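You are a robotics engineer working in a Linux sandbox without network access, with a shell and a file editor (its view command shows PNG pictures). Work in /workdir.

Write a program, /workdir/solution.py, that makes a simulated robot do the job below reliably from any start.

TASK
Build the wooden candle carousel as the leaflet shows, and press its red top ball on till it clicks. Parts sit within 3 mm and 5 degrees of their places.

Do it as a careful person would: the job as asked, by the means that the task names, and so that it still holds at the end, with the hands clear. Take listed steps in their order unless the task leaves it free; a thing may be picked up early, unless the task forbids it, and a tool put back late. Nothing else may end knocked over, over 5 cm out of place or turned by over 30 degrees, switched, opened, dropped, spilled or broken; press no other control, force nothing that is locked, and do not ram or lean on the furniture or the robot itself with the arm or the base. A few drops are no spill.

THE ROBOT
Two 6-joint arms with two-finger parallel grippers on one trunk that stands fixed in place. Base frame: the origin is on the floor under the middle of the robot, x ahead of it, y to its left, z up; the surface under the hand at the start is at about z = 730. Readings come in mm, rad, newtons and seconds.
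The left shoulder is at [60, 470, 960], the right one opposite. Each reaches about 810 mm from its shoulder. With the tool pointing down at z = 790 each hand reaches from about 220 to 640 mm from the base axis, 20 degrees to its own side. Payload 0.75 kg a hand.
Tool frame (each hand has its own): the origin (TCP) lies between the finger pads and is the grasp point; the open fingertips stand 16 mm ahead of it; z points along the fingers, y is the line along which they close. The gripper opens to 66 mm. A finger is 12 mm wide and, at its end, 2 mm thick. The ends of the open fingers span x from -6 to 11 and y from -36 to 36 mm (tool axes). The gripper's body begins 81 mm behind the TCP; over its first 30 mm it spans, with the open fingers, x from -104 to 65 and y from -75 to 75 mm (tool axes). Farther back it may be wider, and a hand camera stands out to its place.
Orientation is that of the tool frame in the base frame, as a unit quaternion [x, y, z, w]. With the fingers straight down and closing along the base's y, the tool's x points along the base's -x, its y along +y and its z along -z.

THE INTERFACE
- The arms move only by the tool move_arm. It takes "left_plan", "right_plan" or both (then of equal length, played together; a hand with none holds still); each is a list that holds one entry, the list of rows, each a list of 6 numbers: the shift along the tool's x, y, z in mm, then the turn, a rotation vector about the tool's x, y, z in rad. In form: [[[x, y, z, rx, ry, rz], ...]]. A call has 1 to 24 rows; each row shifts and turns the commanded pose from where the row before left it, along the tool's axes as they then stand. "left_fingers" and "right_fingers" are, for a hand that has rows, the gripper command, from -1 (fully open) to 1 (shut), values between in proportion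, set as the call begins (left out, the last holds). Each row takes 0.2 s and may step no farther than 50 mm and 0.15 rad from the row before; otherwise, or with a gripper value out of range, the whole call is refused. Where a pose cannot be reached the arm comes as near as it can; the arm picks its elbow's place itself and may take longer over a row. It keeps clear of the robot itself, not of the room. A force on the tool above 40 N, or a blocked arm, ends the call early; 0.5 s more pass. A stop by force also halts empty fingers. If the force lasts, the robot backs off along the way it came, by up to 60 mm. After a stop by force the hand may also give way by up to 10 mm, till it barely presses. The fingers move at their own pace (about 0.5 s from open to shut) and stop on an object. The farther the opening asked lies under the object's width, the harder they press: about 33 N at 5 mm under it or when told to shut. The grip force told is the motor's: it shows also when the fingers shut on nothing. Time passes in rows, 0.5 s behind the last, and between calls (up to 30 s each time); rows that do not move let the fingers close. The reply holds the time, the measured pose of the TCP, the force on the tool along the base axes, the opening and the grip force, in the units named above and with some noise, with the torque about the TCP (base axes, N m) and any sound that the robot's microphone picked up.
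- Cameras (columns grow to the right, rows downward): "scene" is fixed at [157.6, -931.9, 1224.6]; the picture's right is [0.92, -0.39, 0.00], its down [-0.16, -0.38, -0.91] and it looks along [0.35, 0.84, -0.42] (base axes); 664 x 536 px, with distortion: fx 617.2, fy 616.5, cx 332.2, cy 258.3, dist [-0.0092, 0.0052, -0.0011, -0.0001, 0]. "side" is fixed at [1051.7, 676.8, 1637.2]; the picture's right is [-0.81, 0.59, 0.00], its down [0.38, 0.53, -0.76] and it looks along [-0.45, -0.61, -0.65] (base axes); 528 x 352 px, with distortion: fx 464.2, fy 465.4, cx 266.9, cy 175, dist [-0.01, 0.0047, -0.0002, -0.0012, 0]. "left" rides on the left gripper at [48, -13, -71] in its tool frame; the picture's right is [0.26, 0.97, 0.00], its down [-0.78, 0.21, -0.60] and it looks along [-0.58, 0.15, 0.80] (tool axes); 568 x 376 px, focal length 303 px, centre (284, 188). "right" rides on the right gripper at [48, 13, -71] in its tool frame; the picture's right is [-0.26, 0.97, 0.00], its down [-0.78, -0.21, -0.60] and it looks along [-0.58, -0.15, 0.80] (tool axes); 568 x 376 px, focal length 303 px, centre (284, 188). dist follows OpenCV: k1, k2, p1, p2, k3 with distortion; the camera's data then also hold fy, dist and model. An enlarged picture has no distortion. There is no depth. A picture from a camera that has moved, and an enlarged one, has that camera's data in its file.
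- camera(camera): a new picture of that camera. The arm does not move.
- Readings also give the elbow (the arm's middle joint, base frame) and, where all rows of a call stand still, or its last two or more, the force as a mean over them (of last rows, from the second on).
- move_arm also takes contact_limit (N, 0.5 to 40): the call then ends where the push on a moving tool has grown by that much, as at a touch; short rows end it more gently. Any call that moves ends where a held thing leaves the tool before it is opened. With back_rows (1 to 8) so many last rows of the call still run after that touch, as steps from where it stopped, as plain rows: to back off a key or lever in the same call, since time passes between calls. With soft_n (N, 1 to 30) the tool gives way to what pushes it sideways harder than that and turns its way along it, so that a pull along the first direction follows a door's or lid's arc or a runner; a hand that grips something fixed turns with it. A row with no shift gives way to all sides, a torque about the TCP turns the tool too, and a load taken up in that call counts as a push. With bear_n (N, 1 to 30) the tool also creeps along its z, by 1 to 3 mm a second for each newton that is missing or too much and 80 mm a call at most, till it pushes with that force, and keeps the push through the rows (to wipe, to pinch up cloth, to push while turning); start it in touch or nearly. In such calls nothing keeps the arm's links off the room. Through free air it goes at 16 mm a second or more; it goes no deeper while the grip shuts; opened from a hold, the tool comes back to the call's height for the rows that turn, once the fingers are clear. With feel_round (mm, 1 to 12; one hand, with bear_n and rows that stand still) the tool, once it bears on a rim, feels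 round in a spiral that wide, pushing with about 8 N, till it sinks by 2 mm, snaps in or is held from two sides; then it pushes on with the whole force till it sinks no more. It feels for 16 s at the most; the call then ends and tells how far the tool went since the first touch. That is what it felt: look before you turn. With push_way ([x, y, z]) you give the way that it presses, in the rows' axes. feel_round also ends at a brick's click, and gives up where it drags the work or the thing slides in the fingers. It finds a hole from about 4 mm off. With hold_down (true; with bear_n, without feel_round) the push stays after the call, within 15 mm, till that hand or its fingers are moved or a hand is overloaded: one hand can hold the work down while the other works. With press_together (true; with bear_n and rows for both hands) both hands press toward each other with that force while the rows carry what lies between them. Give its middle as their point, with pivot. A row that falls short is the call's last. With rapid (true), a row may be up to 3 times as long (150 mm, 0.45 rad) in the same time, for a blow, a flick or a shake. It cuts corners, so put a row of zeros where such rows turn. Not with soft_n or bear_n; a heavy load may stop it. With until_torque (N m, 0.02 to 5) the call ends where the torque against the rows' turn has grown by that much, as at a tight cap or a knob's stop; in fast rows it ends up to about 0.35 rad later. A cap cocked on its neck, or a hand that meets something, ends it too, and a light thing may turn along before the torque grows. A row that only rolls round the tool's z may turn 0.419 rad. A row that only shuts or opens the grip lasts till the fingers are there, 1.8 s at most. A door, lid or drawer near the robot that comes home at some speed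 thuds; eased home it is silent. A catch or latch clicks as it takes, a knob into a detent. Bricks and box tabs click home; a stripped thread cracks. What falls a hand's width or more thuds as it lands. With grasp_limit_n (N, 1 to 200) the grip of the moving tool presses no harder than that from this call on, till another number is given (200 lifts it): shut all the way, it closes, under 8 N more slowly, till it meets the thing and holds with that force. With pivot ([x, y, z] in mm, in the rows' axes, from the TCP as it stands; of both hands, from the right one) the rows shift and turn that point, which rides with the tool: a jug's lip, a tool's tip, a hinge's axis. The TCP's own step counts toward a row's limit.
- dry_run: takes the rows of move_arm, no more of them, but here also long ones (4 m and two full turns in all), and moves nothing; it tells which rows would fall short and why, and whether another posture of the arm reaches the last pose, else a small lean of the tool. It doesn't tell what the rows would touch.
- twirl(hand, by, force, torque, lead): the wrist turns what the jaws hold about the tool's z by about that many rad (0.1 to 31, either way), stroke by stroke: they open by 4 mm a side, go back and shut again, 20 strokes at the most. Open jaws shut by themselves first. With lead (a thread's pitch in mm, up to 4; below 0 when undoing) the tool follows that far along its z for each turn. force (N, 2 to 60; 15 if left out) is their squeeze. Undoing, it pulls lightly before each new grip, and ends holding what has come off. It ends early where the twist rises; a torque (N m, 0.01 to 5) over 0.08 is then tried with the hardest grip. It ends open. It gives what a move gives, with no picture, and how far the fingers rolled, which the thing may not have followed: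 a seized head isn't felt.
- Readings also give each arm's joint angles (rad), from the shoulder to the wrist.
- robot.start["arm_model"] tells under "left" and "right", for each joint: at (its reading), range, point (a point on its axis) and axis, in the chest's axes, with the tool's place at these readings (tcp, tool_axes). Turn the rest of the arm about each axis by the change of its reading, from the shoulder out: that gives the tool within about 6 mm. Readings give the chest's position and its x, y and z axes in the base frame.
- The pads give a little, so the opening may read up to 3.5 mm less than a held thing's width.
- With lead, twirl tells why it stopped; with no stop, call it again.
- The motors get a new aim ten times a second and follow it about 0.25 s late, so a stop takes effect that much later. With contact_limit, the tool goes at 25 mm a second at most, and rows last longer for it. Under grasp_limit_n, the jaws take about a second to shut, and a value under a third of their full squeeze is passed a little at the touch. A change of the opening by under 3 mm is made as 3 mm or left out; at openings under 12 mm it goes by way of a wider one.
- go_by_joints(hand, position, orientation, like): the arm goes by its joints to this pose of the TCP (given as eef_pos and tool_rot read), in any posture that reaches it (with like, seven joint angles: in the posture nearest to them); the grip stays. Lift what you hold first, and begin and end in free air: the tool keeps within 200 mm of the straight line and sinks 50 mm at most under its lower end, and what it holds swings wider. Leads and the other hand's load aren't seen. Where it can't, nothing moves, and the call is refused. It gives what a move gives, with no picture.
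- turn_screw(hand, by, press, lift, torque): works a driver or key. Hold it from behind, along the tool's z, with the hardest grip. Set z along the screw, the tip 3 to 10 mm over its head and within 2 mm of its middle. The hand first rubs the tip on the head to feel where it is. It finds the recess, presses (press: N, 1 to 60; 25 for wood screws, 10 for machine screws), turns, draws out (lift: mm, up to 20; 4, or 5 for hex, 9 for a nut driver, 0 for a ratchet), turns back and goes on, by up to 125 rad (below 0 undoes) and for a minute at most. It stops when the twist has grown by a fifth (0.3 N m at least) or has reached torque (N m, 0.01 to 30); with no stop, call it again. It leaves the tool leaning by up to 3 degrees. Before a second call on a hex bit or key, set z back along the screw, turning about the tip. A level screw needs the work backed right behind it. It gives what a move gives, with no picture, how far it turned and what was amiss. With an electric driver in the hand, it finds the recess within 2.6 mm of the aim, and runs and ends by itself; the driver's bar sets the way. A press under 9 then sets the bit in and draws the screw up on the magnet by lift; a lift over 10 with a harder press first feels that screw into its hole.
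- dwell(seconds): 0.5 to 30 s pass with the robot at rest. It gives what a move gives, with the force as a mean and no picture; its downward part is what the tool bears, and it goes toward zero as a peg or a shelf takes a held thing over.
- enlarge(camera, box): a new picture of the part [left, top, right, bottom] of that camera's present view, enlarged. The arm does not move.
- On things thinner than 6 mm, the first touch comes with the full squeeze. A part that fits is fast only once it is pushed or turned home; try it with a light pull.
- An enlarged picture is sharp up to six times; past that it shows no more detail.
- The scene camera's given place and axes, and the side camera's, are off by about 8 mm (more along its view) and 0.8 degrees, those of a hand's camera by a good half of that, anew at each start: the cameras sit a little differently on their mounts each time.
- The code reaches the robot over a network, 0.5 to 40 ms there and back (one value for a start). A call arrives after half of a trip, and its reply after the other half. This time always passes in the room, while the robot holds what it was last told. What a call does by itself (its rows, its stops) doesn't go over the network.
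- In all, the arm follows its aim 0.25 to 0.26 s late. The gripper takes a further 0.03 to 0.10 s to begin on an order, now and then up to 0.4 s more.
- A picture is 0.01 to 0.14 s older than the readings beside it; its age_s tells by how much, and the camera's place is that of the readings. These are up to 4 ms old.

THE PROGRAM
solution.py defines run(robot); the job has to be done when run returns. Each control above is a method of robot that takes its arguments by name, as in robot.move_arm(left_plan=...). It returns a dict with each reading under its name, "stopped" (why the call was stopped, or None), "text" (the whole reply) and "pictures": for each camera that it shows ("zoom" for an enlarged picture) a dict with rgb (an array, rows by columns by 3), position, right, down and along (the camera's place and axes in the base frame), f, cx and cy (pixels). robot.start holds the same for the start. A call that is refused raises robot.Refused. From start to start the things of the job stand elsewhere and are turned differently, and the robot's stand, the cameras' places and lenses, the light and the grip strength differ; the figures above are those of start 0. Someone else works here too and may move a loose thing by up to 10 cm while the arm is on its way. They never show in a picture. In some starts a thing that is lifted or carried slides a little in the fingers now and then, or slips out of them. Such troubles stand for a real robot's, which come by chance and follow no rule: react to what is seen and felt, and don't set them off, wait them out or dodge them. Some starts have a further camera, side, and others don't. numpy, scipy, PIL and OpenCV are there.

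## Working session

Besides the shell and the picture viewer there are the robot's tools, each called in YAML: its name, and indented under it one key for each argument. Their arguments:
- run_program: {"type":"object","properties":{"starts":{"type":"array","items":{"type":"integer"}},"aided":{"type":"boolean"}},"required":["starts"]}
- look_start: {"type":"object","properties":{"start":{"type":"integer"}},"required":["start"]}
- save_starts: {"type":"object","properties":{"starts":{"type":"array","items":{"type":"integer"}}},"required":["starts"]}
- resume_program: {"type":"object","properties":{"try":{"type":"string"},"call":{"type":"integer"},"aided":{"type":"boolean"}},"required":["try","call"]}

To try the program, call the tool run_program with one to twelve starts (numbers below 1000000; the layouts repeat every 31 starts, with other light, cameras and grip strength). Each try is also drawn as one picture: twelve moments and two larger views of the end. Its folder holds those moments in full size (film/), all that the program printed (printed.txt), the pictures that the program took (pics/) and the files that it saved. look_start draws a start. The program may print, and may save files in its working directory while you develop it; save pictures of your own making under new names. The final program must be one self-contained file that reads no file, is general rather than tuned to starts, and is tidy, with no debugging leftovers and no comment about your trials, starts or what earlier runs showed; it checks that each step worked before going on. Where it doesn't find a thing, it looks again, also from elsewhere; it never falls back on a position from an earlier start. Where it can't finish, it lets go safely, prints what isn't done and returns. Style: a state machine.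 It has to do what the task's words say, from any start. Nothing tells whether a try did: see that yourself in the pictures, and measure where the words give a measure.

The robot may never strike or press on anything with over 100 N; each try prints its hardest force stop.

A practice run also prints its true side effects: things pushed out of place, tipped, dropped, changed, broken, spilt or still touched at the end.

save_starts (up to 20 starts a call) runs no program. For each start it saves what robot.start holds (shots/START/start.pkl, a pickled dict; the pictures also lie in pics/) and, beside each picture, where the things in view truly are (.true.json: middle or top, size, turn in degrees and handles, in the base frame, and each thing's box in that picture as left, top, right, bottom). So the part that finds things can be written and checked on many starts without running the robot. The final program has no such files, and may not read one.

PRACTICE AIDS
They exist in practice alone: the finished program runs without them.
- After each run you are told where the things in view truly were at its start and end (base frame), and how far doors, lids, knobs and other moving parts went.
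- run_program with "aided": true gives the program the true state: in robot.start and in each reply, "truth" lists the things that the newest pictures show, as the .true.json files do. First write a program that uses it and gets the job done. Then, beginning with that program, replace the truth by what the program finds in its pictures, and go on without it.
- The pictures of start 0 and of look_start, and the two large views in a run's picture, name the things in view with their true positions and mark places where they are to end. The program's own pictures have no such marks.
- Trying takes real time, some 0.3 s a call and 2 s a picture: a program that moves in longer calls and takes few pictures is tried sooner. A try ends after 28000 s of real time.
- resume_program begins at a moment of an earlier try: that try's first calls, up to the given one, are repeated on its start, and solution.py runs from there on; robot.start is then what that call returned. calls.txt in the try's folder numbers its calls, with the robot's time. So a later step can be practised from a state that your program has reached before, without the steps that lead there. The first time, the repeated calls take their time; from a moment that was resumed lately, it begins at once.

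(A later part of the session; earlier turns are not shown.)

```bash
cd /workdir && cat dev/j_skill.py
```

```text
# ---------------------------------------------------------------- looking closely

SWINGS = [(0, 0.25), (0.4, 0), (0, 0.5), (0.9, 0), (1.5, 0)]       # of a held part: between the pads, and about its own x


class Look:
    """Pictures of a part and a spot by it from the fixed cameras and some hands, and what they tell."""

    def __init__(self, room, arms, part, spot):
        self.room, self.part, self.bodies = room, part, room.bodies()
        before_look(room, arms, part, spot)  #dev
        self.others = [body for body in self.bodies if body is not part and all(body is not arm.held for arm in room.arms)]
        radius = part.shape.radius + np.linalg.norm(part.middle - spot) / 3 + 25
        self.views, self.cameras = room.fixed_views((2 * part.middle + spot) / 3, radius, apply(part.T, part.shape.skin[::5]), [part])
        self.wide, self.hands = list(self.views), {arm: arm.camera() for arm in arms}
        for arm in sorted(arms, key=lambda arm: arm.held is not part):
            prior = self.hands[arm]
            wide = room.shoot(prior.body)
            locate(wide, self.others + [part] * (arm.held is not part), prior, self.bodies, np.all(arm.touch_up == np.eye(4)))
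            if arm.held is part:
                part.T = prior.body.T @ inv(arm.mount) @ arm.grip
            self.views += [wide] + [room.shoot(prior.body, spot, 45)] * bool(room.framed(prior.body, spot))
            self.wide.append(wide)
            self.cameras.append(prior)

    def fit(self, *priors):
        """Fits the part within the first of its priors that serves, and all else with it; tells whether it is there."""
        room, part, best = self.room, self.part, (-1, None, None)
        rotors = [rotor for rotor in room.built("turntable") + room.built("hub") if rotor is not part]
        for rotor in rotors:
            rocked, before = room.leeway(rotor, 0.06, 0.15, part), rotor.T
            share, length = agreement(self.views, rocked.group, self.bodies)
            if share < 0.8:
                hunt(self.wide, rocked.group, rocked, self.bodies, 1600)
                refine(self.views, rocked.group, [rocked], self.bodies, (10, 5))
                if (agreement(self.views, rocked.group, self.bodies)[0] - share) * length < 40:
                    rocked.put(before)
        for prior in priors:
            hunt(self.wide, prior.group, prior, self.bodies, 1600)
            refine(self.views, prior.group, [prior], self.bodies, (10, 5))
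            best = max(best, (agreement(self.views, prior.group, self.bodies)[0], part.T, prior), key=first)
            if best[0] > SURE:
                break
        prior = best[2]
        prior.put(best[1])
        work = [Prior(room.base, FLAT, 0.015 * UPRIGHT, riders=[rider for rider in room.fast_on(room.base) if rider is not part])]
        work += [room.leeway(rotor, 0.01, 0.06, part) for rotor in rotors]
        for tray in map(room.furniture.get, TRAYS):
            work.append(Prior(tray, 0.5 * FLAT, 0.003 * UPRIGHT, riders=[rider for rider in room.lying_on(tray) if rider is not part]))
        refine(self.views, self.others + [part], self.cameras + work + [prior], self.bodies, (8, 4, 3))
        looked(self)  #dev
        if agreement(self.views, [part], self.bodies)[0] < FOUND:
            return False
        if self.belied([room.base]):
            raise Setback("the base is no longer where it was")
        for arm, camera in self.hands.items():
            own = [view for view in self.wide if view.camera is camera.body]
            if agreement(own, self.others + [part], self.bodies)[0] > FOUND:
                arm.sighted(camera)
            if arm.held is part:
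                arm.hold.T = inv(part.T) @ arm.tool
        return True

    def fit_held(self, arm):
        """Finds the part where it now lies between the fingers, also if it has slid or swung there."""
        part, before = self.part, self.part.T
        tool = before @ arm.hold.T
        pad, axes = apply(tool, arm.hold.pad), tool[:3, :3]
        priors = [Prior(part, [2, 1.5, 2], [0.025, 0.06, 0.025], pad, axes)]
        for swung, rolled in [(0, 0)] + [(side * a, side * b) for a, b in SWINGS for side in (-1, 1)]:
            part.T = nudged(before, np.r_[0, 0, 0, swung * axes[:, 1] + rolled * before[:3, 0]], pad)
            priors.append(Prior(part, [7, 2, 7], [0.06, 0.2, 0.06], pad, axes))
        part.T = before
        if not self.fit(*priors):
            raise Setback(f"the {part.name} is not in the {arm.hand} hand as it should be")

    def right_way_up(self, arm):
        right_way_up(self.views, self.part, self.bodies)
        arm.hold.T = inv(self.part.T) @ arm.tool

    def raised(self, tray, spot):
        """Whether a tray has been drawn up from the table at a spot. If it has only slid, that is noted."""
        before, group = tray.T, [tray] + self.room.lying_on(tray)
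        flat = agreement(self.wide, group, self.bodies)[0]
        if flat > 0.78:
            return False
        prior = Prior(tray, [2, 2, 1], [0.035, 0.035, 0.01], tray.p + 130 * unit((tray.p - spot) * FLAT), riders=group[1:])
        hunt(self.wide, group, prior, self.bodies, 2400)
        refine(self.wide, group, [prior], self.bodies, (10, 5))
        step = step_between(before, tray.T, spot) * (agreement(self.wide, group, self.bodies)[0] > flat + 0.08)
        note("raised?", flat, agreement(self.wide, group, self.bodies)[0], step[:3].round(1))  #dev
        prior.put(nudged(before, step * [1, 1, 0, 0, 0, 1], spot))
        return step[2] > 3.5

    def belied(self, bodies):
        """Those of the bodies that the pictures should show well, and do not."""
        found = [(body, *agreement(self.wide, [body], self.bodies)) for body in bodies]
        return [body for body, share, length in found if share < GONE and length > body.shape.radius * 2 + 100]


def watch(room, arm, spot, points, tools):
    """Takes a hand to where its camera sees the points by a spot, clear of the other at work. Tells if it could."""
    worker = room.other(arm)
    busy = np.vstack([np.c_[worker.points(q, OPEN / 2), RADII] for q in worker.solve(np.array(tools))])
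    q, eyes, cost = room.viewpoints(arm, spot + 8 * Z, [150, 200, 270], [10, 25, 40, 55])
    camera = Body(arm.hand, None, arm.tool @ arm.mount)
    if angle_between(spot - camera.p, camera.T[:3, :3] @ SIGHT) < 0.2:
        q, eyes, cost = np.vstack([q, arm.q]), np.vstack([eyes, camera.p]), np.r_[cost, -0.5]
    across = unit((eyes - spot)[:, :2]) @ unit(((tools[0] @ worker.mount)[:3, 3] - spot)[:2])
    cost += np.linalg.norm(eyes - spot, axis=1) / 200 + 0.6 * across ** 2 + 0.15 * abs(q - arm.q).max(1)
    order = np.argsort(cost)[:400]
    space = Space(room, arm)
    space.spheres = busy[np.isfinite(busy).all(1)]
    order = order[space.clearance(q[order], arm.width) > 18]
    bodies = [body for body in room.bodies() if body is not worker.held]
    seen = {}
    for k in order:
        eye = tuple(eyes[k].round())
        if eye not in seen:
            seen[eye] = room.in_sight(eyes[k], points, busy[:len(RADII)], bodies)
        cost[k] += 4 * (1 - seen[eye])
    for k in order[np.argsort(cost[order])][:5]:
        try:
            if np.any(q[k] != arm.q):
                room.travel(arm, q[k])
            return True
        except Blocked:
            continue
    return False


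# ---------------------------------------------------------------- handling

def approach(room, hold):
    """Brings the open fingers round a part that lies, sits or is held out, steering by the cameras."""
    arm, part, other = hold.arm, hold.part, room.other(hold.arm)
    passed = other.held is part
    room.bodies()
    room.travel(arm, arm.solve(hold.tool @ pose(-STAND_OFF * Z)), hold.opened, alone=not passed)
    look = Look(room, [arm, other] if passed else [arm], part, apply(hold.tool, hold.pad))
    if passed:
        look.fit_held(other)
    elif not look.fit(Prior(part, 1.5, 0.02), Prior(part, [5, 5, 2], 0.08)):
        raise Setback(f"the {part.name} is no longer where it was")
    pad = apply(hold.tool, hold.pad)
    arm.reach(hold.tool @ pose(-18 * Z), pad - 18 * hold.tool[:3, 2], 2.5)
    arm.reach(hold.tool, pad, 1.2)
    note("at grasp", miss(arm.tool, hold.tool, pad))  #dev


def grasp(room, hold):
    approach(room, hold)
    hold.arm.fingers(0, 4)
    note("width", hold.arm.width, "of", hold.width)  #dev
    if not hold.width - 5 < hold.arm.width < hold.width + 2.5:
        let_go(room, hold)
        raise Setback(f"the {hold.arm.hand} hand missed the {hold.part.name}")


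def let_go(room, hold):
    """Opens a hand and draws it back from a part."""
    arm = hold.arm
    room.bodies()
    arm.hold = None
    arm.fingers(hold.opened, 3)
    arm.glide(arm.tool @ pose(-STAND_OFF * Z), 8.0)


def lift(room, hold):
    """Raises a grasped part out of where it lay, and sees that it has come alone and how it hangs in the hand.

    A vane is rocked on the way out, as its peg binds in the rack when it is drawn the least bit askew."""
    arm, part, start = hold.arm, hold.part, hold.arm.tool
    arm.hold, part.place = hold, None
    spot, share, racked = part.p, np.linspace(0, 1, 25)[1:], room.racked(part)
    if racked:
        rocking = np.c_[1.8 * np.sin(8 * np.pi * share), 0.8 * np.minimum(2 * share, 1), 1.2 * np.sin(6 * np.pi * share)] * DEG
        arm.follow(arm.solve(nudged(start, np.c_[np.outer(15 * share, Z), rocking @ part.T[:3, :3].T], spot - 5 * Z)), 0.9, False)
    else:
        arm.glide(shifted(start, 15 * Z), 4.0)
    look = Look(room, [arm], part, part.middle + 15 * Z)
    stuck, expected = racked and look.raised(room.furniture["rack tray"], spot), part.p
    if not stuck:
        look.fit_held(arm)
    if stuck or racked and part.p[2] < expected[2] - 5:
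        arm.glide(start, 4.0, free=False)
        let_go(room, hold)
        raise Setback(f"the {part.name} sticks in its holder")
    look.right_way_up(arm)
    arm.glide(shifted(arm.tool, (LIFT - 15) * Z), 10.0)


def hand_over(room, hold, posture, onward):
    """Passes a part from one hand to the other."""
    room.travel(hold.arm, posture, alone=True)
    grasp(room, onward)
    onward.arm.hold = onward
    let_go(room, hold)
    look = Look(room, room.arms, hold.part, hold.part.middle)
    look.fit_held(onward.arm)
    look.right_way_up(onward.arm)


def lay_down(room, hold):
    """Lays a held part on a tray."""
    arm, part, tool = hold.arm, hold.part, best_lay(room, hold)
    room.travel(arm, arm.solve(shifted(tool, LIFT * Z)), alone=True)
    room.bodies()
    with suppress(Setback):
        Look(room, [arm], part, part.middle).fit(Prior(part, 2, 0.05))
    tool = shifted(arm.tool, (room.floor(part.middle[None])[0] + 1.5 - apply(part.T, part.shape.skin)[:, 2].min()) * Z)
    arm.glide(tool, 4.0, free=False)
    let_go(room, hold)


def turn_rotor(room, rotor, angle, hold):
    """Turns the turntable or the hub. A vane is only cradled, so that the hand cannot lift it from its slot."""
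    arm, sweep = hold.arm, angle
    room.travel(room.other(arm), REST)
    if hold.part.name == "vane":
        approach(room, hold)
        arm.fingers(hold.width + 2.5, 3)
        sweep += np.sign(angle) * 1.25 / np.linalg.norm((apply(arm.tool, hold.pad) - rotor.p)[:2])
    else:
        grasp(room, hold)
    steps = np.outer(np.linspace(0, sweep, 25)[1:], np.r_[0, 0, 0, Z])
    arm.follow(arm.solve(nudged(arm.tool, steps, rotor.p)), 6.0)
    room.spin(rotor, angle)
    let_go(room, hold)
    if not Look(room, [arm], rotor, rotor.middle).fit(room.leeway(rotor, 0.03, 0.1), room.leeway(rotor, 0.03, 0.35)):
        raise Setback(f"the {rotor.name} is not turned as it should be")
    note("EV turned", angle / DEG, [room.askew(r) / DEG for r in room.built("turntable") + room.built("hub")])  #dev


def press_ball(room, ball):
    """Presses on the ball from above, ever harder, till it clicks."""
    arm, rest = best_press(room, ball)
    room.travel(arm, arm.solve(shifted(rest @ pose(-25 * Z), 15 * Z)), PARTED, alone=True)
    before = ball.middle
    if not Look(room, [arm], ball, ball.middle).fit(Prior(ball, 1.5, 0.04)):
        raise Setback("the ball is no longer where it was")
    rest, top = shifted(rest, ball.middle - before), apply(ball.T, 31 * Z)
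    arm.reach(shifted(rest, 8 * Z), top + 8 * Z, 2.0)
    arm.reach(shifted(rest, 2.5 * Z), top + 2.5 * Z, 1.0)
    for force in (3, 7, 11, 15, 19, 23, 27, 31):
        if not room.clicked and np.linalg.norm(apply(arm.tool @ inv(rest), top) - top) < 6:
            arm.push(-force * Z, top)
            note("press", force, miss(arm.tool, rest, top))  #dev
    arm.glide(shifted(arm.tool, 25 * Z), 6.0)
    if not room.clicked:
        raise Setback("the ball does not click")


FEET = {"frame": polar(SOCKET_RING, THIRDS), "vane": np.array([[-5.0, 0, -11], [5, 0, -11]])}     # what has to find a hole
PUSHES = {"tree": [], "vane": [2, 4], "ball": [2, 4]}                                           # what it is given where it sticks (N)


class Fitting:
    """Builds the part in a hand into a place, with the other hand looking on."""

    def __init__(self, room, arm, place, turned):
        self.room, self.arm, self.place, self.turned = room, arm, place, turned
        self.hold, self.part, self.eyes = arm.hold, arm.held, [arm]
        self.feet = FEET.get(place.kind, np.zeros((1, 3)))
        self.pushes = list(PUSHES.get(place.kind, [3, 6, 12, 22]))
        self.enough = 2.5 if place.kind in ("tree", "ball") else 1.0       # from this height it drops home

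    def target(self, height):
        """The part's pose at a height over its place, upright even while what bears it rocks."""
        seat = self.room.seat(self.place) @ pose(height * Z) @ self.turned
        return pose(seat[:3, 3], swing(seat[:3, 2], Z) @ seat[:3, :3])

    def tool(self, height):
        return self.target(height) @ self.hold.T

    def foot(self, height):
        return apply(self.target(height), self.feet.mean(0))

    def misses(self):
        self.room.bodies()
        return apply(inv(self.room.seat(self.place) @ self.turned) @ self.part.T, self.feet) - self.feet

    @property
    def aside(self):
        return np.linalg.norm(self.misses()[:, :2], axis=1).max()

    @property
    def height(self):
        return self.misses()[:, 2].mean()

    @property
    def home(self):
        return self.height < self.enough and self.aside < 2

    def look(self):
        Look(self.room, self.eyes, self.part, self.foot(self.place.gates[-1])).fit_held(self.arm)
        note("  seen", miss(self.part.T, self.target(self.height), self.foot(self.height)), self.aside, self.height, "host tilt", angle_between(self.room.seat(self.place)[:3, 2], Z) / DEG)  #dev

    def step(self, height, free):
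        self.arm.edge(self.tool(height), self.foot(height), free)
        note("  step", height, self.aside, self.height)  #dev

    def arrive(self):
        room, arm, top = self.room, self.arm, self.place.depth + HOVER
        room.travel(arm, arm.solve(self.tool(top)), alone=True)
        mouth = self.foot(self.place.gates[-1])
        points = mouth + np.vstack([polar(7, SIXTHS, z) for z in (2, 10, 20)])
        tools = [self.tool(self.place.depth), self.tool(top), self.tool(0), self.tool(0) @ pose(-STAND_OFF * Z)]
        if watch(room, room.other(arm), mouth, points, tools):
            self.eyes = room.arms
        room.sounds.clear()

    def thread(self, gate):
        """Brings the part in line just over a gate; if it was seen close to that, goes on through."""
        near = self.height < gate + 7 and self.aside < 2
        for _ in range(6):
            if self.height > gate + 5.5:
                self.step(max(self.height - 8, gate + 3), True)
        for _ in range(4):
            if self.aside > 0.7:
                self.step(np.clip(self.height, gate + 2, gate + 4), self.height > gate + 1)
        for _ in range(3):
            if near and self.aside < 1.3 and self.height > gate - 3:
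                self.step(min(self.height - 4, gate - 3.5), False)

    def sink(self):
        """Lowers the threaded part, and pushes it where it sticks."""
        stalls = 0
        while stalls < 2 and self.height > self.enough and self.aside < 2.5:
            before = self.height
            self.step(max(before - 4, self.enough - 2), False)
            stalls += self.height > before - 0.7
        if self.pushes and not self.home and (stalls == 2 or self.height <= self.enough):
            note("push", self.pushes[0])  #dev
            self.arm.push(-self.pushes.pop(0) * Z, self.foot(self.height))

    def run(self):
        self.arrive()
        for _ in range(16):
            self.look()
            gates = [gate for gate in self.place.gates if gate < self.height + 2.5]
            if self.home:
                return
            if gates or self.aside > 2.5:
                self.thread(max(gates, default=self.place.gates[-1]))
            else:
                self.sink()
        raise Setback(f"the {self.part.name} does not go in")

    def leave(self):
        """Lets go, and checks that the part sits and that the rest has stayed."""
        room, part = self.room, self.part
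        let_go(room, self.hold)
        part.place = self.place
        look = Look(room, self.eyes, part, part.p)
        there = look.fit(Prior(part, 1.5, 0.04), Prior(part, 4, 0.15))
        note("built", miss(inv(room.seat(self.place) @ self.turned) @ part.T, np.eye(4), np.zeros(3)), there)  #dev
        if not there or not room.sits(part, self.place):
            raise Setback(f"the {part.name} does not sit in its place")
        for other in look.belied(room.riders(room.base)):
            raise Setback(f"a {other.name} is no longer where it was")
```

```bash
cd /workdir && cat dev/f_space.py dev/g_room.py
```

```text
# ---------------------------------------------------------------- free space

REST = np.array([0.0, -0.55, 1.65, 0.0, 1.5, 0.0])
ROBOT_STAND = np.column_stack(grid(np.arange(0, 161, 20), np.arange(-600, 601, 20), [790, 835]))
# Far from the fingertips the hand's place is less sure, so a gap there counts for less.
SURENESS = 1 / (1 + np.r_[np.linalg.norm(HAND_SPHERES[:, :3] - TIP * Z, axis=1), [250] * (len(RADII) - len(HAND_SPHERES))] / 100)


class Space:
    """The room as it stands, for one arm to move in."""

    def __init__(self, room, arm, without=(), mind_other_arm=True):
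        self.room, self.arm = room, arm
        other = room.other(arm)
        bodies = [b for b in room.bodies() if b is not arm.held and b not in without]
        self.cloud = cKDTree(np.vstack([apply(b.T, b.shape.skin) for b in bodies] + [ROBOT_STAND]))
        self.spheres = other.spheres() if mind_other_arm else np.c_[other.points(REST, OPEN), RADII]

    def gaps(self, points, radii):
        """How far spheres lie from the things, the table and the other arm."""
        flat, radii = points.reshape(-1, 3), np.broadcast_to(radii, points.shape[:-1]).ravel()
        gap = np.minimum(self.cloud.query(flat, distance_upper_bound=90)[0], flat[:, 2] + 1 - self.room.floor(flat, radii))
        near = cdist(flat, self.spheres[-16:, :3]).min(1) < 260
        if near.any():
            gap[near] = np.minimum(gap[near], (cdist(flat[near], self.spheres[:, :3]) - self.spheres[:, 3]).min(1))
        return (gap - radii).reshape(points.shape[:-1])

    def clearance(self, q, width, load=None):
        """The least gap (mm) round the arm, and round the points of a load in its tool's frame, in each posture."""
        points = self.arm.points(q, width)
        gap = (self.gaps(points, RADII) * SURENESS).min(-1)
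        bracket, forearm = points[..., len(HAND_SPHERES) - 14:len(HAND_SPHERES) - 4, None, :], points[..., None, -9:-5, :]
        gap = np.minimum(gap, np.linalg.norm(bracket - forearm, axis=-1).min((-1, -2)) - 48)
        if load is not None:
            gap = np.minimum(gap, self.gaps(apply(self.arm.touch_up @ self.arm.model(q, self.arm.errors), load), 2.0).min(-1))
        return gap

    def route(self, goal, width, margin=12.0):
        """Postures that lead from the arm's present one to the goal with room to spare."""
        arm = self.arm
        load = None if arm.held is None else apply(arm.grip, arm.held.shape.skin[::4])
        nodes = [arm.q, goal, REST]
        for q in (arm.q, goal, (arm.q + goal) / 2):
            T = arm.model(q, arm.errors)
            nodes += [q + lift * np.array([0, -1, bend, 0, 0, 0]) for lift in (0.15, 0.35, 0.6) for bend in (0, 1)]
            nodes += [arm.solve(shifted(T, d)) for d in (50 * Z, 110 * Z, -60 * T[:3, 2], 60 * (Z - T[:3, 2]))]
        nodes = np.array(nodes[:2] + [q for q in nodes[2:] if np.isfinite(arm.strain(q))])
        gaps = self.clearance(nodes, width, load)
        keep = (gaps > margin) | (np.arange(len(nodes)) < 2)
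        nodes, needs = nodes[keep], np.minimum(gaps[keep] - 1.0, margin)
        places = arm.model(nodes, arm.errors)[:, :3, 3]
        lengths = np.maximum(cdist(places, places), 300 * cdist(nodes, nodes, "chebyshev")) + 25
        clear = set()
        while True:
            total, previous = dijkstra(lengths, indices=0, return_predecessors=True)
            if np.isinf(total[1]):
                raise Blocked(f"no free way for the {arm.hand} arm")
            chain_back = [1]
            while chain_back[-1]:
                chain_back.append(previous[chain_back[-1]])
            for a, b in zip(chain_back[1:], chain_back):
                share = np.linspace(0, 1, int(lengths[a, b] / 10))
                need = np.minimum(np.minimum(needs[a] + 0.1 * share * lengths[a, b], needs[b] + 0.1 * (1 - share) * lengths[a, b]), margin)
                if (a, b) not in clear and np.any(self.clearance(nodes[a] + np.outer(share, nodes[b] - nodes[a]), width, load) < need):
                    lengths[a, b] = lengths[b, a] = np.inf
                    break
                clear.add((a, b))
            else:
                stops = nodes[chain_back[::-1]]
                return np.vstack([np.linspace(a, b, 12)[1:] for a, b in zip(stops, stops[1:])])


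# ---------------------------------------------------------------- the room

FINGERS = {side: finger_shape(side) for side in (-1, 1)}
FURNITURE = {"stand tray": (-20, -252, 0), "rack tray": (-20, 252, 0), "leaflet": (172, 191, 0)}   # beside the base
TRAYS = ("stand tray", "rack tray")
SIGHT = unit([0, -0.27, 1])          # the direction in a hand's camera that the fingers leave free
FLAT = np.array([1, 1, 1e-3])        # spreads of a thing that stands on the table: shifts, and turns
UPRIGHT = np.array([1e-4, 1e-4, 1])
ROTORS = {"turntable": 120 * DEG, "hub": 60 * DEG}      # what spins, and the turn that repeats it


class Room:
    """What is known of the things and the cameras, and the looking that keeps it up to date."""

    def __init__(self, robot):
        self.robot, self.sounds = robot, []
        self.arms = [Arm(robot, hand, self.sounds) for hand in HANDS]
        self.lenses = robot.start["pictures"]
        self.fixed, self.base, self.furniture, self.parts = [], None, {}, []

    @property
    def clicked(self):
        """Whether the ball was heard to click on, and not to pop off since."""
        return bool(self.sounds) and self.sounds[-1] != "pop"

    def other(self, arm):
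        return self.arms[1 - self.arms.index(arm)]

    def bodies(self):
        """Everything known, with what is held placed by its hand."""
        for arm in self.arms:
            if arm.held is not None:
                arm.held.T = arm.tool @ arm.grip
        return [self.base, *self.furniture.values(), *self.parts]

    def built(self, kind):
        """The built-in things of a kind."""
        return [self.base] if kind == "base" else [part for part in self.parts if part.name == kind and part.place]

    def riders(self, host):
        """The built-in parts that move with a thing."""
        direct = [part for part in self.parts if part.place and part.place.host == host.name]
        return direct + [rider for part in direct for rider in self.riders(part)]

    def fast_on(self, host):
        """The built-in parts that cannot turn apart from a thing."""
        return [part for part in self.parts if part.place and part.place.host == host.name and part.name not in ROTORS]

    def lying_on(self, tray):
        """The loose parts on a tray."""
        return [part for part in self.parts if not part.place and all(part is not arm.held for arm in self.arms)
                and np.all(abs(apply(inv(tray.T), part.middle))[:2] < [150, 130])]

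    def spin(self, rotor, angle):
        """Notes that a rotor has turned."""
        Prior(rotor, 0, 0, riders=self.riders(rotor)).put(nudged(rotor.T, np.r_[0, 0, 0, angle * Z], rotor.p))

    def askew(self, rotor):
        """How far a rotor is turned from how the leaflet shows it."""
        return wrap(heading(inv(self.base.T) @ rotor.T) - ROTORS[rotor.name] / 2, ROTORS[rotor.name])

    def seat(self, place):
        """The pose of a part in this place."""
        return self.built(place.host)[0].T @ place.T

    def seated(self, part):
        """The pose of a built-in part if it sat true in its place, turned as it is."""
        seat = self.seat(part.place)
        return seat @ spin(heading(inv(seat) @ part.T))

    def leeway(self, rotor, rocking, turning, without=None):
        """How far a rotor may have stirred on its seat, with what sits fast on it. The frame holds the turntable upright."""
        steadied = rotor.name == "turntable" and self.built("frame")
        rocking = 0.003 if steadied else rocking
        prior = Prior(rotor, 0.5 + 10 * rocking, [rocking, rocking, turning], rotor.p, riders=[p for p in self.fast_on(rotor) if p is not without])
        prior.T = self.seated(rotor) if steadied else pose(self.seat(rotor.place)[:3, 3], rotor.T[:3, :3])
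        return prior

    def sits(self, part, place):
        """Whether a part sits in a place. A vane droops in its slot, and the hub rocks under the vanes."""
        local = inv(self.seat(place)) @ part.T
        lean = {"vane": 7.5, "hub": 5.5}.get(part.name, 4.0) * DEG
        return np.linalg.norm(local[:3, 3]) < 2.6 and angle_between(local[:3, 2], Z) < lean

    def take_stock(self):
        """Tells anew, from their poses, which parts sit in their places."""
        for part in self.parts:
            part.place = None
        for place in PLACES:
            for part in self.parts:
                if part.name == place.kind and self.built(place.host) and self.sits(part, place):
                    part.place = place
                    break

    def open_places(self):
        return [place for place in PLACES if all(part.place is not place for part in self.parts)]

    def racked(self, part):
        """Whether a part is a vane that stands in its rack."""
        tray, holders = HOLDERS["vane"]
        apart = np.linalg.norm((self.furniture[tray].T @ np.array(holders))[:, :3, 3] - part.p, axis=1)
        return part.name == "vane" and part.up[2] > 0.98 and apart.min() < 5

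    def floor(self, points, margin=0.0):
        """The height of the table or the tray under each point."""
        height = np.full(len(points), TABLE)
        for name in TRAYS:
            local = abs(apply(inv(self.furniture[name].T), points))
            height[np.maximum(local[:, 0] - 150, local[:, 1] - 130) < margin + 1] += TRAY_TOP
        height[np.linalg.norm((points - self.base.p)[:, :2], axis=1) < 90] += BASE_TOP
        return height

    def travel(self, arm, goal, width=None, without=(), alone=False):
        """Takes an arm to a posture by a free way. If it is to be alone there, the other arm makes room."""
        other, opening = self.other(arm), max(arm.width, width or 0)
        if not np.all(np.isfinite(goal)):
            raise Blocked(f"the {arm.hand} arm cannot reach there")
        if alone and (cdist(arm.points(goal, OPEN), other.points(other.q, OPEN)) - RADII - RADII[:, None]).min() < 45:
            self.travel(other, REST)
        arm.touch_up = np.eye(4)
        try:
            path = Space(self, arm, without).route(goal, opening)
        except Blocked:
            if not alone:
                raise
            self.travel(other, REST)
            path = Space(self, arm, without).route(goal, opening, 6.0)
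        arm.follow(path, 44.0 if arm.held is None else 32.0, **({} if width is None else arm.opening(width)))

    def come_clear(self, arm):
        """Frees a hand that has stopped close to something: an empty one opens and backs off, a full one rises."""
        if arm.hold is None and Space(self, arm).clearance(arm.q, arm.width) < 4:
            arm.fingers(min(arm.width + 12, OPEN), 3)
            arm.glide(arm.tool @ pose(-30 * Z), 8.0)
        for _ in range(3):
            if arm.hold and Space(self, arm).clearance(arm.q, arm.width, apply(arm.grip, arm.held.shape.skin)) < 3:
                arm.glide(shifted(arm.tool, 20 * Z), 5.0)

    # ---- pictures

    def shoot(self, camera, middle=None, radius=None):
        """A view from a camera: all that it sees, or enlarged round a point."""
        lens = self.lenses[camera.name]
        at = half = np.array(lens["rgb"].shape[1::-1]) / 2
        if middle is not None:
            local = apply(inv(camera.T), middle)
            whole, half = 2 * half, half * np.clip(lens["f"] * radius / local[2] / half[1], 1 / 6, 1)
            at = np.clip([lens["cx"], lens["cy"]] + lens["f"] * local[:2] / local[2], half, whole - half)
        box = np.r_[at - half, at + half].round().astype(int).tolist()
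        picture = self.robot.enlarge(camera=camera.name, box=box)["pictures"]["zoom"]
        return View(picture, camera, np.vstack([arm.spheres() for arm in self.arms]))

    def framed(self, camera, point):
        lens, local = self.lenses[camera.name], apply(inv(camera.T), point)
        return np.all(abs(lens["f"] * local[:2]) < np.multiply([lens["cx"], lens["cy"]], local[2]))

    def in_sight(self, eye, points, spheres, bodies):
        """The share of the points that no sphere and no body hides from an eye."""
        rays, to = points - eye, spheres[:, :3] - eye
        along = np.clip(rays @ to.T / np.sum(rays ** 2, 1)[:, None], 0, 1)
        apart = np.linalg.norm(along[..., None] * rays[:, None] - to, axis=2) - spheres[:, 3]
        hidden = (apart[:, np.linalg.norm(to, axis=1) > 25] < 1).any(1)
        for body in bodies:
            back = inv(body.T)
            hidden |= body.shape.hides(apply(back, eye), apply(back, points), 1.0)
        return 1 - hidden.mean()

    def fixed_views(self, middle, radius, points, without=()):
        """Enlarged views, and priors, from those fixed cameras that can see enough of the points."""
        spheres = np.vstack([arm.spheres() for arm in self.arms])
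        bodies = [b for b in self.bodies() if b not in without]
        views, priors = [], []
        for fixed in self.fixed:
            if self.framed(fixed, middle) and self.in_sight(fixed.p, points, spheres, bodies) > 0.4:
                camera = Body(fixed.name, None, fixed.T)
                views.append(self.shoot(camera, middle, radius))
                priors.append(Prior(camera, 0.4, 0.002, self.base.p))
        return views, priors

    def viewpoints(self, arm, target, distances, elevations):
        """Postures in which the arm's camera looks at a target; with the eye's place and the strain of each."""
        distance, elevation, azimuth, roll = grid(distances, np.multiply(elevations, DEG), np.arange(24) * 15 * DEG, np.arange(8) * 45 * DEG)
        eyes = target + polar(distance * np.cos(elevation), azimuth, distance * np.sin(elevation))
        R = axis_turn(2, azimuth) @ axis_turn(1, -np.pi / 2 - elevation) @ axis_turn(2, roll) @ swing(SIGHT, Z)
        q = arm.solve(pose(eyes, R) @ inv(arm.mount))
        strain = arm.strain(q)
        keep = np.isfinite(strain)
        return q[keep], eyes[keep], strain[keep]

    # ---- getting to know the room

    def find_mount(self, arm):
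        """Finds where a hand's camera sits, from the outlines of the fingers."""
        camera = Body(arm.hand, None, arm.mount)
        prior = Prior(camera, 4.5, 0.008)
        for width in (OPEN, 24, OPEN):
            if abs(arm.width - width) > 2:
                arm.fingers(width, 3)
            view = View(self.robot.camera(camera=arm.hand)["pictures"][arm.hand], camera)
            fingers = [Body("finger", shape, pose(side * arm.width / 2 * Y)) for side, shape in FINGERS.items()]
            if camera.spread is None:
                hunt([view], fingers, prior, fingers, 3000)
            refine([view], fingers, [prior], fingers, (10, 6, 3))
            prior = Prior(camera, 0, 0)
            prior.root = np.linalg.cholesky(camera.spread * 2)
        arm.mount = camera.T
        note("mount", agreement([view], fingers, fingers)[0])  #dev
        return agreement([view], fingers, fingers)[0]

    def find_base(self, camera):
        """Finds the base, the trays and the leaflet with a fixed camera, and tells how well they agree."""
        guess = np.array([480, -70, TABLE])
        self.base = Body("base", SHAPES["base"], pose(guess))
        self.furniture = {name: Body(name, SHAPES[name], pose(guess + at)) for name, at in FURNITURE.items()}
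        bodies, given = self.bodies(), camera.T.copy()
        wide = self.shoot(camera)
        hunt([wide], bodies, Prior(camera, [70, 90, 4], [0.005, 0.005, 0.04], guess), draws=8000)
        hunt([wide], [self.base], Prior(camera, [10, 10, 2], [0.003, 0.003, 0.03], guess))
        fit = self.place_camera(camera)
        step, about = step_between(camera.T, given, camera.p) * [1, 1, 0, 0, 0, 1], camera.p
        for body in [camera] + bodies:
            body.T = nudged(body.T, step, about)
        return fit

    def place_camera(self, camera):
        """Fits a fixed camera to the base, and tells how well it agrees."""
        close, bodies = self.shoot(camera, self.base.middle, 125), self.bodies()
        for shift, tilt in (([12, 12, 45], 0.016), ([2, 2, 25], 0.016)):
            prior = Prior(camera, shift, tilt, self.base.p, camera.T[:3, :3])
            hunt([close], [self.base], prior, bodies, 4000)
            refine([close], [self.base], [prior], bodies, (10, 5, 3))
        note("camera", camera.name, agreement([close], [self.base], bodies)[0])  #dev
        return agreement([close], [self.base], bodies)[0]

    def follow(self, body, riders, enough):
        """Finds the base or a tray again, with what it bears, if too few of their edges show where they were."""
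        views, bodies = [self.shoot(camera, body.middle, 260) for camera in self.fixed], self.bodies()
        group, before = [body, *riders], body.T
        best = (agreement(views, group, bodies)[0] + 0.05, before)
        for angle in np.array([0, -25, 25, -50, 50]) * DEG:
            if best[0] < enough:
                Prior(body, 0, 0, riders=riders).put(before @ spin(angle))
                for shift, tilt in ((55, 0.12), (6, 0.05)):
                    prior = Prior(body, shift * FLAT, tilt * UPRIGHT, riders=riders)
                    hunt(views, group, prior, bodies, 4000)
                refine(views, group, [prior], bodies)
                best = max(best, (agreement(views, group, bodies)[0], body.T), key=first)
        Prior(body, 0, 0, riders=riders).put(best[1])
        note("follow", body.name, best[0], miss(body.T, before, body.p))  #dev

    def follow_base(self):
        self.follow(self.base, self.riders(self.base), SURE)

    def fixed_survey(self):
        """Views of the whole table from the fixed cameras."""
        return [self.shoot(camera, apply(self.base.T, [20, y, 40]), 210) for camera in self.fixed for y in (-260, 0, 260)]

    def place_furniture(self, views):
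        bodies = self.bodies()
        for body in self.furniture.values():
            hunt(views, [body], Prior(body, 9 * FLAT, 0.025 * UPRIGHT), bodies)
        self.adjust(views)

    def adjust(self, views):
        """Fits the cameras of the views, the furniture and the loose parts together."""
        bodies = self.bodies()
        priors = [Prior(camera, 3, 0.006, self.base.p) for camera in dict.fromkeys(view.camera for view in views)]
        priors += [Prior(body, 4, 0.015) if name == "leaflet" else Prior(body, 4 * FLAT, 0.015 * UPRIGHT)
                   for name, body in self.furniture.items()]
        refine(views, bodies, priors + [Prior(part, 1.5, 0.03) for part in self.parts], bodies, (6, 3, 3))

    def overlook(self, arm, target):
        """Takes a hand high over a place, in a new posture, and returns its views from there."""
        q, eyes, cost = self.viewpoints(arm, target, [300, 380], [50, 65, 80])
        cost += (eyes[:, 2] < 1020) * 10 + 0.1 * abs(q - arm.q).max(1)
        for earlier in arm.outlooks:
            cost += 1.5 * np.exp(-np.sum(((q - earlier) / [0.5, 1, 1, 0.7, 1, 1.5]) ** 2, 1))
        space = Space(self, arm)
        for k in np.argsort(cost)[:200]:
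            if arm.points(q[k], OPEN)[:, 2].min() > 945 and space.clearance(q[k], OPEN) > 15:
                self.travel(arm, q[k], OPEN)
                break
        arm.outlooks.append(arm.q)
        prior, bodies = arm.camera(), self.bodies()
        views = [self.shoot(prior.body), self.shoot(prior.body, target, 140)]
        hunt(views[:1], bodies, prior, bodies, 4000)
        refine(views, bodies, [prior], bodies, (8, 5, 3, 3))
        if agreement(views[:1], bodies, bodies)[0] < 0.4:
            return []
        arm.sighted(prior)
        return views
```

```bash
cd /workdir && cat dev/k_job.py dev/h_search.py
```

```text
# ---------------------------------------------------------------- the job

# Rounds of places to look at, beside the base and for the left hand; the right hand takes their mirror images.
OUTLOOKS = [[(-20, 180, 0), (90, 300, 0), (-110, 300, 0), (60, 60, 0)],
            [(-170, 120, 0), (-60, 430, 0), (150, 150, 0), (-40, 30, 0)],
            [(-170, 380, 0), (120, 430, 0), (200, 20, 0), (0, 250, 0)]]
ASKEW = {"post": 2.2 * DEG, "ball": 2.2 * DEG, None: 3 * DEG}      # before these steps, and at the end, the rotors are set straight
PATIENCE = 7                  # setbacks in a row, and turns of a rotor, before it stops trying
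HANDOVERS = 3                 # of one part, before it is laid down instead


class Job:
    """The state machine: each state does its step, checks it, and names the next state."""

    def __init__(self, robot):
        self.room, self.state = Room(robot), "survey"
        self.plan = None                               # what the next state is to carry out
        self.setback = None                            # the latest thing that went wrong
        self.setbacks = self.turns = self.best = 0     # counted since the work last got further than ever
        self.handovers = 0                             # since the latest part was taken up
        self.spurned = []                              # poses of the tool from which a grasp has failed
        self.surveyed = self.inspected = False

    def run(self):
        while self.state:
            checkpoint(self)  #dev
            try:
                self.state = getattr(self, self.state)()
            except Exception as setback:
                note("SETBACK", setback); trace(setback)  #dev
                self.setback, self.setbacks = setback, self.setbacks + 1
                self.state = "give_up" if self.setbacks > PATIENCE else "recover" if self.surveyed else "survey"

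    def look_from_above(self, outlooks):
        room, views = self.room, []
        for arm, side in zip(room.arms, (1, -1)):
            for x, y, z in outlooks:
                views += room.overlook(arm, apply(room.base.T, [x, side * y, z]))
            room.travel(arm, REST, OPEN)
        return views

    # ---- states

    def survey(self):
        """Finds where the cameras, the base and the trays are."""
        room = self.room
        for arm in room.arms:
            if room.find_mount(arm) < GONE:
                raise Setback(f"the {arm.hand} camera does not show the fingers")
            arm.follow(np.linspace(arm.q, REST, 10))
        cameras = [Body(name, None, picture_pose(picture)) for name, picture in room.lenses.items() if name not in HANDS]
        leading = cameras.pop(self.setbacks % len(cameras))
        if room.find_base(leading) < GONE:
            raise Setback("the base is not to be found")
        room.fixed = [leading] + [camera for camera in cameras if room.place_camera(camera) > GONE]
        room.place_furniture(room.fixed_survey())
        self.surveyed = True
        return "search"

    def search(self):
        """Looks the table over, and from further places as long as a part is missing."""
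        room, latest = self.room, []
        for arm in room.arms:
            room.travel(arm, REST, OPEN)
        room.follow_base()
        for tray in TRAYS:
            room.follow(room.furniture[tray], room.lying_on(room.furniture[tray]), FOUND)
        fixed = room.fixed_survey()
        Search(room, fixed).check_holders()
        for outlooks in OUTLOOKS:
            earlier, latest = latest, self.look_from_above(outlooks)
            search = Search(room, fixed + earlier + latest)
            search.review()
            missing = search.run()
            note("missing", missing)  #dev
            if not missing:
                break
        return "choose"

    def choose(self):
        """Picks the next step of the leaflet, and the way to do it."""
        room, places = self.room, self.room.open_places()
        kind = places[0].kind if places else None
        if len(PLACES) - len(places) > self.best:
            self.best, self.setbacks, self.turns, self.spurned = len(PLACES) - len(places), 0, 0, []
        if kind is None and not room.clicked:
            return "press"
        for rotor in room.built("hub") + room.built("turntable"):
            if abs(room.askew(rotor)) > ASKEW.get(kind, np.inf) and self.plan_turn(rotor, -room.askew(rotor)):
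                return "turn"
        if kind is None:
            return "finish" if self.inspected else "inspect"
        self.inspected = False
        loose = [part for part in room.parts if part.name == kind and not part.place]
        if not loose:
            raise Setback(f"a {kind} is not to be found")
        cost, self.plan, angle = Planner(room, kind, self.turns < PATIENCE).best_pick(loose, self.spurned)
        note("plan", kind, cost, self.plan and self.plan.arm.hand, self.plan and tilt_of(self.plan), angle / DEG)  #dev
        if self.plan is None:
            raise Setback(f"no way to take the {kind}")
        return "turn" if angle and self.plan_turn(room.built(places[0].host)[0], angle) else "fetch"

    def plan_turn(self, rotor, angle):
        angle, hold = best_stroke(self.room, rotor, angle) if self.turns < PATIENCE else (0, None)
        if hold is not None:
            self.plan, self.turns = (rotor, angle, hold), self.turns + 1
        return hold is not None

    def turn(self):
        turn_rotor(self.room, *self.plan)
        self.inspected = False
        return "choose"

    def fetch(self):
        self.spurned, self.handovers = self.spurned + [self.plan.tool], 0
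        grasp(self.room, self.plan)
        lift(self.room, self.plan)
        return "carry"

    def carry(self):
        """Decides where the held part goes next, now that it is seen how it lies in the hand."""
        room = self.room
        arm = next(arm for arm in room.arms if arm.held)
        planner = Planner(room, arm.held.name)
        cost, place, turned = planner.best_seat(arm)
        _, hold, posture, onward = planner.best_handover([(0, arm.hold)], min(cost, DETOUR_COST))
        note("carry", cost, _, hold and tilt_of(onward))  #dev
        if hold is not None and self.handovers < HANDOVERS:
            self.plan, self.handovers = (hold, posture, onward), self.handovers + 1
            return "hand_over"
        if cost > DETOUR_COST:
            return "put_aside"
        self.plan = Fitting(room, arm, place, turned)
        return "fit"

    def hand_over(self):
        hand_over(self.room, *self.plan)
        return "carry"

    def fit(self):
        self.plan.run()
        self.plan.leave()
        return "choose"

    def press(self):
        press_ball(self.room, self.room.built("ball")[0])
        self.inspected = False
        return "choose"

    def put_aside(self):
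        """Lays down what is held, to take it anew."""
        for arm in self.room.arms:
            if arm.hold:
                kind = arm.held.name
                lay_down(self.room, arm.hold)
                raise Setback(f"the {kind} had to be laid down")

    def recover(self):
        """Gets the hands free after a setback, and finds out what they still hold."""
        room = self.room
        reply = room.robot.dwell(seconds=0.5)
        for arm in room.arms:
            arm.read(reply)
            if arm.hold and arm.width < arm.hold.width - 6:
                room.parts.remove(arm.held)
                arm.hold = None
        if isinstance(self.setback, Stopped):
            self.setback.arm.retreat()
        for arm in sorted(room.arms, key=lambda arm: arm.hold is not None):
            room.come_clear(arm)
        for arm in room.arms:
            if arm.hold:
                room.follow_base()
                if self.setbacks % 3 == 0:
                    return "put_aside"
                Look(room, [arm], arm.held, arm.held.middle).fit_held(arm)
                return "carry"
        return "choose" if isinstance(self.setback, Blocked) and self.setbacks % 3 else "search"

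    def inspect(self):
        """Looks the finished carousel over."""
        room = self.room
        views = self.look_from_above([(0, 30, 150), (0, 30, 60)])
        Search(room, views + [room.shoot(camera, apply(room.base.T, 100 * Z), 130) for camera in room.fixed]).review()
        self.inspected = True
        if room.open_places():
            raise Setback(f"a {room.open_places()[0].kind} does not sit in its place")
        return "choose"

    def finish(self):
        for arm in self.room.arms:
            self.room.travel(arm, REST, OPEN)
        print("The carousel is built, and its top ball has clicked on.")

    def give_up(self):
        """Lets go of what is held, clears the hands and tells what is left to do."""
        room = self.room
        for arm in room.arms if self.surveyed else ():
            for step in (lambda: arm.hold and lay_down(room, arm.hold), lambda: room.come_clear(arm), lambda: room.travel(arm, REST)):
                try:
                    step()
                except Exception as setback:
                    print("Could not clear the", arm.hand, "hand:", setback)
        print(f"Stopped, as {self.setback}. Not built in:", ", ".join(place.kind for place in room.open_places()))


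def run(robot):
    Job(robot).run()


# ---------------------------------------------------------------- finding the parts

def stood(x, y, z, angle=0.0):
    return pose((x, y, z), axis_turn(2, angle))


# The holders on the trays, the larger of two like-coloured kinds first.
HOLDERS = {
    "turntable": ("stand tray", [stood(90, -75, 9, 60 * DEG)]),
    "post": ("stand tray", [stood(-45, y, 9.4) for y in (80, 0, -80)]),
    "frame": ("stand tray", [stood(62, 52, 16)]),
    "vane": ("rack tray", [stood(x, 105, 24.6, -90 * DEG) for x in range(-115, 116, 46)]),
    "tree": ("rack tray", [stood(45, -100, 8), stood(45, -45, 8), stood(105, -72, 8)]),
    "hub": ("rack tray", [stood(-95, -72, 8, 30 * DEG)]),
    "candle": ("stand tray", [stood(-110, y, 8) for y in (80, 0, -80)]),
    "ball": ("rack tray", [stood(-20, -72, 8)]),
}
# A part's telling paint, the spot that shows it, the turns that repeat its shape, and where down is as it may lie.
LOOKS = {
    "turntable": (WHITE, (0, 0, 16), 3, [(0, 0, -1), (0.4, 0, -1), (1, 0, 0.22)]),
    "post": (PALE, (0, 0, 72), 0, [(1, 0, 0)]),
    "frame": (PALE, (0, 0, 6), 3, [(0, 0, -1), (0, 0, 1)]),
    "vane": (PALE, (68, 0, 5), 1, [(0, -0.2, 1), (0.15, 0.45, -0.9), (0.1, 0, -1), (0, 0.9, -0.4), (0, -1, 0.3)]),
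    "tree": (GREEN, (0, 0, 28), 0, [(0, 0, -1), (1, 0, -0.6), (1, 0, 0.1)]),
    "hub": (RED, (0, 0, 11), 6, [(0, 0, -1), (0, 0, 1)]),
    "candle": (RED, (0, 0, 33), 0, [(0, 0, -1), (1, 0, 0)]),
    "ball": (RED, (0, 0, 18), 0, [(0, 0, -1), (1, 0, -0.2)]),
}


def lying(room, kind, point):
    """For each way in which a part may lie, its poses with its spot at a point, or as near over it as can be."""
    _, spot, repeats, downs = LOOKS[kind]
    poses = []
    for down in downs:
        level = repeats != 1 and down[0] == 0
        headings = np.arange(0, 360 / (repeats or 360) if level else 360, 20) * DEG
        lowest = room.floor(point[None])[0] + ((SHAPES[kind].skin - spot) @ unit(down)).max()
        at = np.r_[point[:2], max(lowest, point[2] - 5)]
        poses.append(pose(at, axis_turn(2, headings) @ swing(unit(down), -Z)) @ pose(-np.array(spot)))
    return poses


def right_way_up(views, part, others):
    """A vane looks the same either way up but for its peg: turns it over if the pictures show the peg on the other side."""
    if part.name == "vane" and not part.place:
        ways = []
        for part.T in (part.T, part.T @ nudged(np.eye(4), np.r_[0, 0, 0, np.pi * X], 4.75 * Z)):
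            share, length = agreement(views, [part], others)
            ways.append(((share - GONE) * length, part.T))
        part.T = max(ways, key=first)[1]


class Search:
    """Looks in a set of views for the parts whose places are not known."""

    def __init__(self, room, views):
        self.room, self.views = room, views

    def missing(self):
        return [kind for kind, (_, holders) in HOLDERS.items()
                for _ in range(len(holders) - sum(part.name == kind for part in self.room.parts))]

    def check(self, kind, T):
        """Adds a missing part to the room if it is seen in this pose."""
        if kind in self.missing():
            _, fit, part = self.try_poses(kind, [[T]], 1.5, 0.02)
            if fit > FOUND:
                self.room.parts.append(part)

    def check_holders(self):
        for kind, (tray, holders) in HOLDERS.items():
            for holder in holders:
                self.check(kind, self.room.furniture[tray].T @ holder)

    def review(self):
        """Follows the known parts that have stirred, and forgets those that are gone from where they were."""
        room = self.room
        for rotor in room.built("turntable") + room.built("hub"):
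            prior = room.leeway(rotor, 0.03, 0.4)
            views = self.best_views(rotor, room.bodies())
            if agreement(views, prior.group, room.bodies())[0] < SURE:
                hunt(views, prior.group, prior, room.bodies())
        room.adjust(self.views)
        gone = []
        for part in room.parts:
            near = self.near(part)
            views = self.best_views(part, near)
            right_way_up(views, part, near)
            if part.place and not room.sits(part, part.place):
                fits = [(agreement(views, [part], near)[0] - 0.05, part.T)]
                part.T = room.seated(part)
                refine(views, [part], [Prior(part, 0.5, 0.03, part.p)], near, (4, 3))
                part.T = max(fits + [(agreement(views, [part], near)[0], part.T)], key=first)[1]
            share, length = agreement(views, [part], near)
            note("   review", part.name, share, length)  #dev
            if length > 150 and share < SURE and self.settle(part, views, near, 3, 0.1)[0] < FOUND:
                gone.append(part)
        room.parts = [part for part in room.parts if part not in gone]
        room.take_stock()

    def run(self):
        """Adds what it finds to the room, and returns the kinds that are still missing."""
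        self.check_holders()
        for place in self.room.open_places():
            if self.room.built(place.host):
                self.check(place.kind, self.room.seat(place))
                self.room.take_stock()
        for kind in self.missing():
            found = []
            for spot in self.spots(kind):
                worth, fit, part = self.try_poses(kind, lying(self.room, kind, spot), [6, 6, 4], 0.14)
                found += [(worth, part)] * int(fit > FOUND)
                if fit > SURE:
                    break
            if found:
                self.room.parts.append(max(found, key=first)[1])
        return self.missing()

    def near(self, part):
        return [body for body in self.room.bodies() if np.linalg.norm(body.middle - part.middle) < body.shape.radius + 200]

    def spots(self, kind):
        """The likeliest points over the table at which the views show a kind's paint and no known thing."""
        paint = LOOKS[kind][0]
        axes = np.arange(160, 860, 4.0), np.arange(-680, 560, 4.0), TABLE + np.arange(6, 60, 8.0)
        points = np.column_stack(grid(*axes))
        shown, seen = np.zeros((2, len(self.views), len(points)), np.float32)
        for k, view in enumerate(self.views):
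            row, col, seen[k] = view.cell(*view.project(points))
            shown[k] = view.paint(paint)[row, col] * seen[k]
        some = np.flatnonzero(shown.sum(0) > np.maximum(0.25 * seen.sum(0), 1.2))
        shown, seen = shown[:, some], seen[:, some] > 0
        for body in self.room.bodies():
            back = inv(body.T)
            local = apply(back, points[some])
            alike = (WOOD if paint == PALE else paint) in body.shape.edges[:, 14]
            for k, view in enumerate(self.views):
                eye, ray = apply(back, view.camera.p), local[seen[k]]
                seen[k, seen[k]] = ~body.shape.hides(eye, ray + alike * 300 * unit(ray - eye), 1.5)
        score = np.zeros(len(points))
        score[some] = ((shown * seen).sum(0) / (seen.sum(0) + 1.5)) ** 3
        score = cv2.GaussianBlur(score.reshape([len(axis) for axis in axes]), (0, 0), 2.0).ravel()
        chosen = []
        while score.max() > 0.02 and len(chosen) < 4:
            chosen.append(points[np.argmax(score)])
            score[np.linalg.norm(points - chosen[-1], axis=1) < 25] = 0
        return chosen

    def try_poses(self, kind, ways, shift, tilt):
        """Fits a new part from the poses of each way of lying, and returns the best: its worth, agreement and body."""
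        room, part = self.room, Body(kind, SHAPES[kind], ways[0][0])
        near = self.near(part)
        views, fits = self.best_views(part, near), []
        for poses in ways:
            ranked = []
            for part.T in poses:
                prior = Prior(part, shift, tilt, apply(part.T, LOOKS[kind][1]))
                ranked.append((hunt(views[:4], [part], prior, near, 240), part.T))
            for _, part.T in sorted(ranked, key=first, reverse=True)[:2]:
                fit, length = self.settle(part, views, near, np.multiply(shift, 0.5), tilt)
                fits.append(((fit - 0.35) * length, fit * min(length / 150, 1), part.T))
        worth, fit, part.T = max(fits, key=first)
        clash = any(body.shape.inside(apply(inv(body.T) @ part.T, part.shape.skin), 0.3).any(1).mean() > 0.3
                    for body in near if body in room.parts)
        return worth, fit * (not clash), part

    def best_views(self, part, near):
        """The sharpest view of a part from each camera that sees it, the best first."""
        best = {}
        for view in self.views:
            if view.covers(part):
                worth = Contour(view, part, near).span.sum()
                if worth > best.get(view.camera, (None, 30))[1]:
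                    best[view.camera] = view, worth
        return [view for view, _ in sorted(best.values(), key=lambda entry: -entry[1])][:6]

    @staticmethod
    def settle(part, views, near, shift, tilt):
        """Fits a part closely, also in its other turns about its axis, and tells how well it agrees."""
        repeats = LOOKS[part.name][2]
        hunt(views, [part], Prior(part, shift, tilt * 0.7), near, 600)
        refine(views, [part], [Prior(part, shift, tilt)], near, (5, 3))
        right_way_up(views, part, near)
        if repeats > 1:
            start, fits = part.T, []
            for angle in np.arange(0, 360 / repeats, 8) * DEG:
                part.T = start @ spin(angle)
                fits.append((agreement(views, [part], near)[0], angle))
            part.T = start @ spin(max(fits)[1])
            refine(views, [part], [Prior(part, 1, 0.05)], near, (5, 3))
        return agreement(views, [part], near)
```

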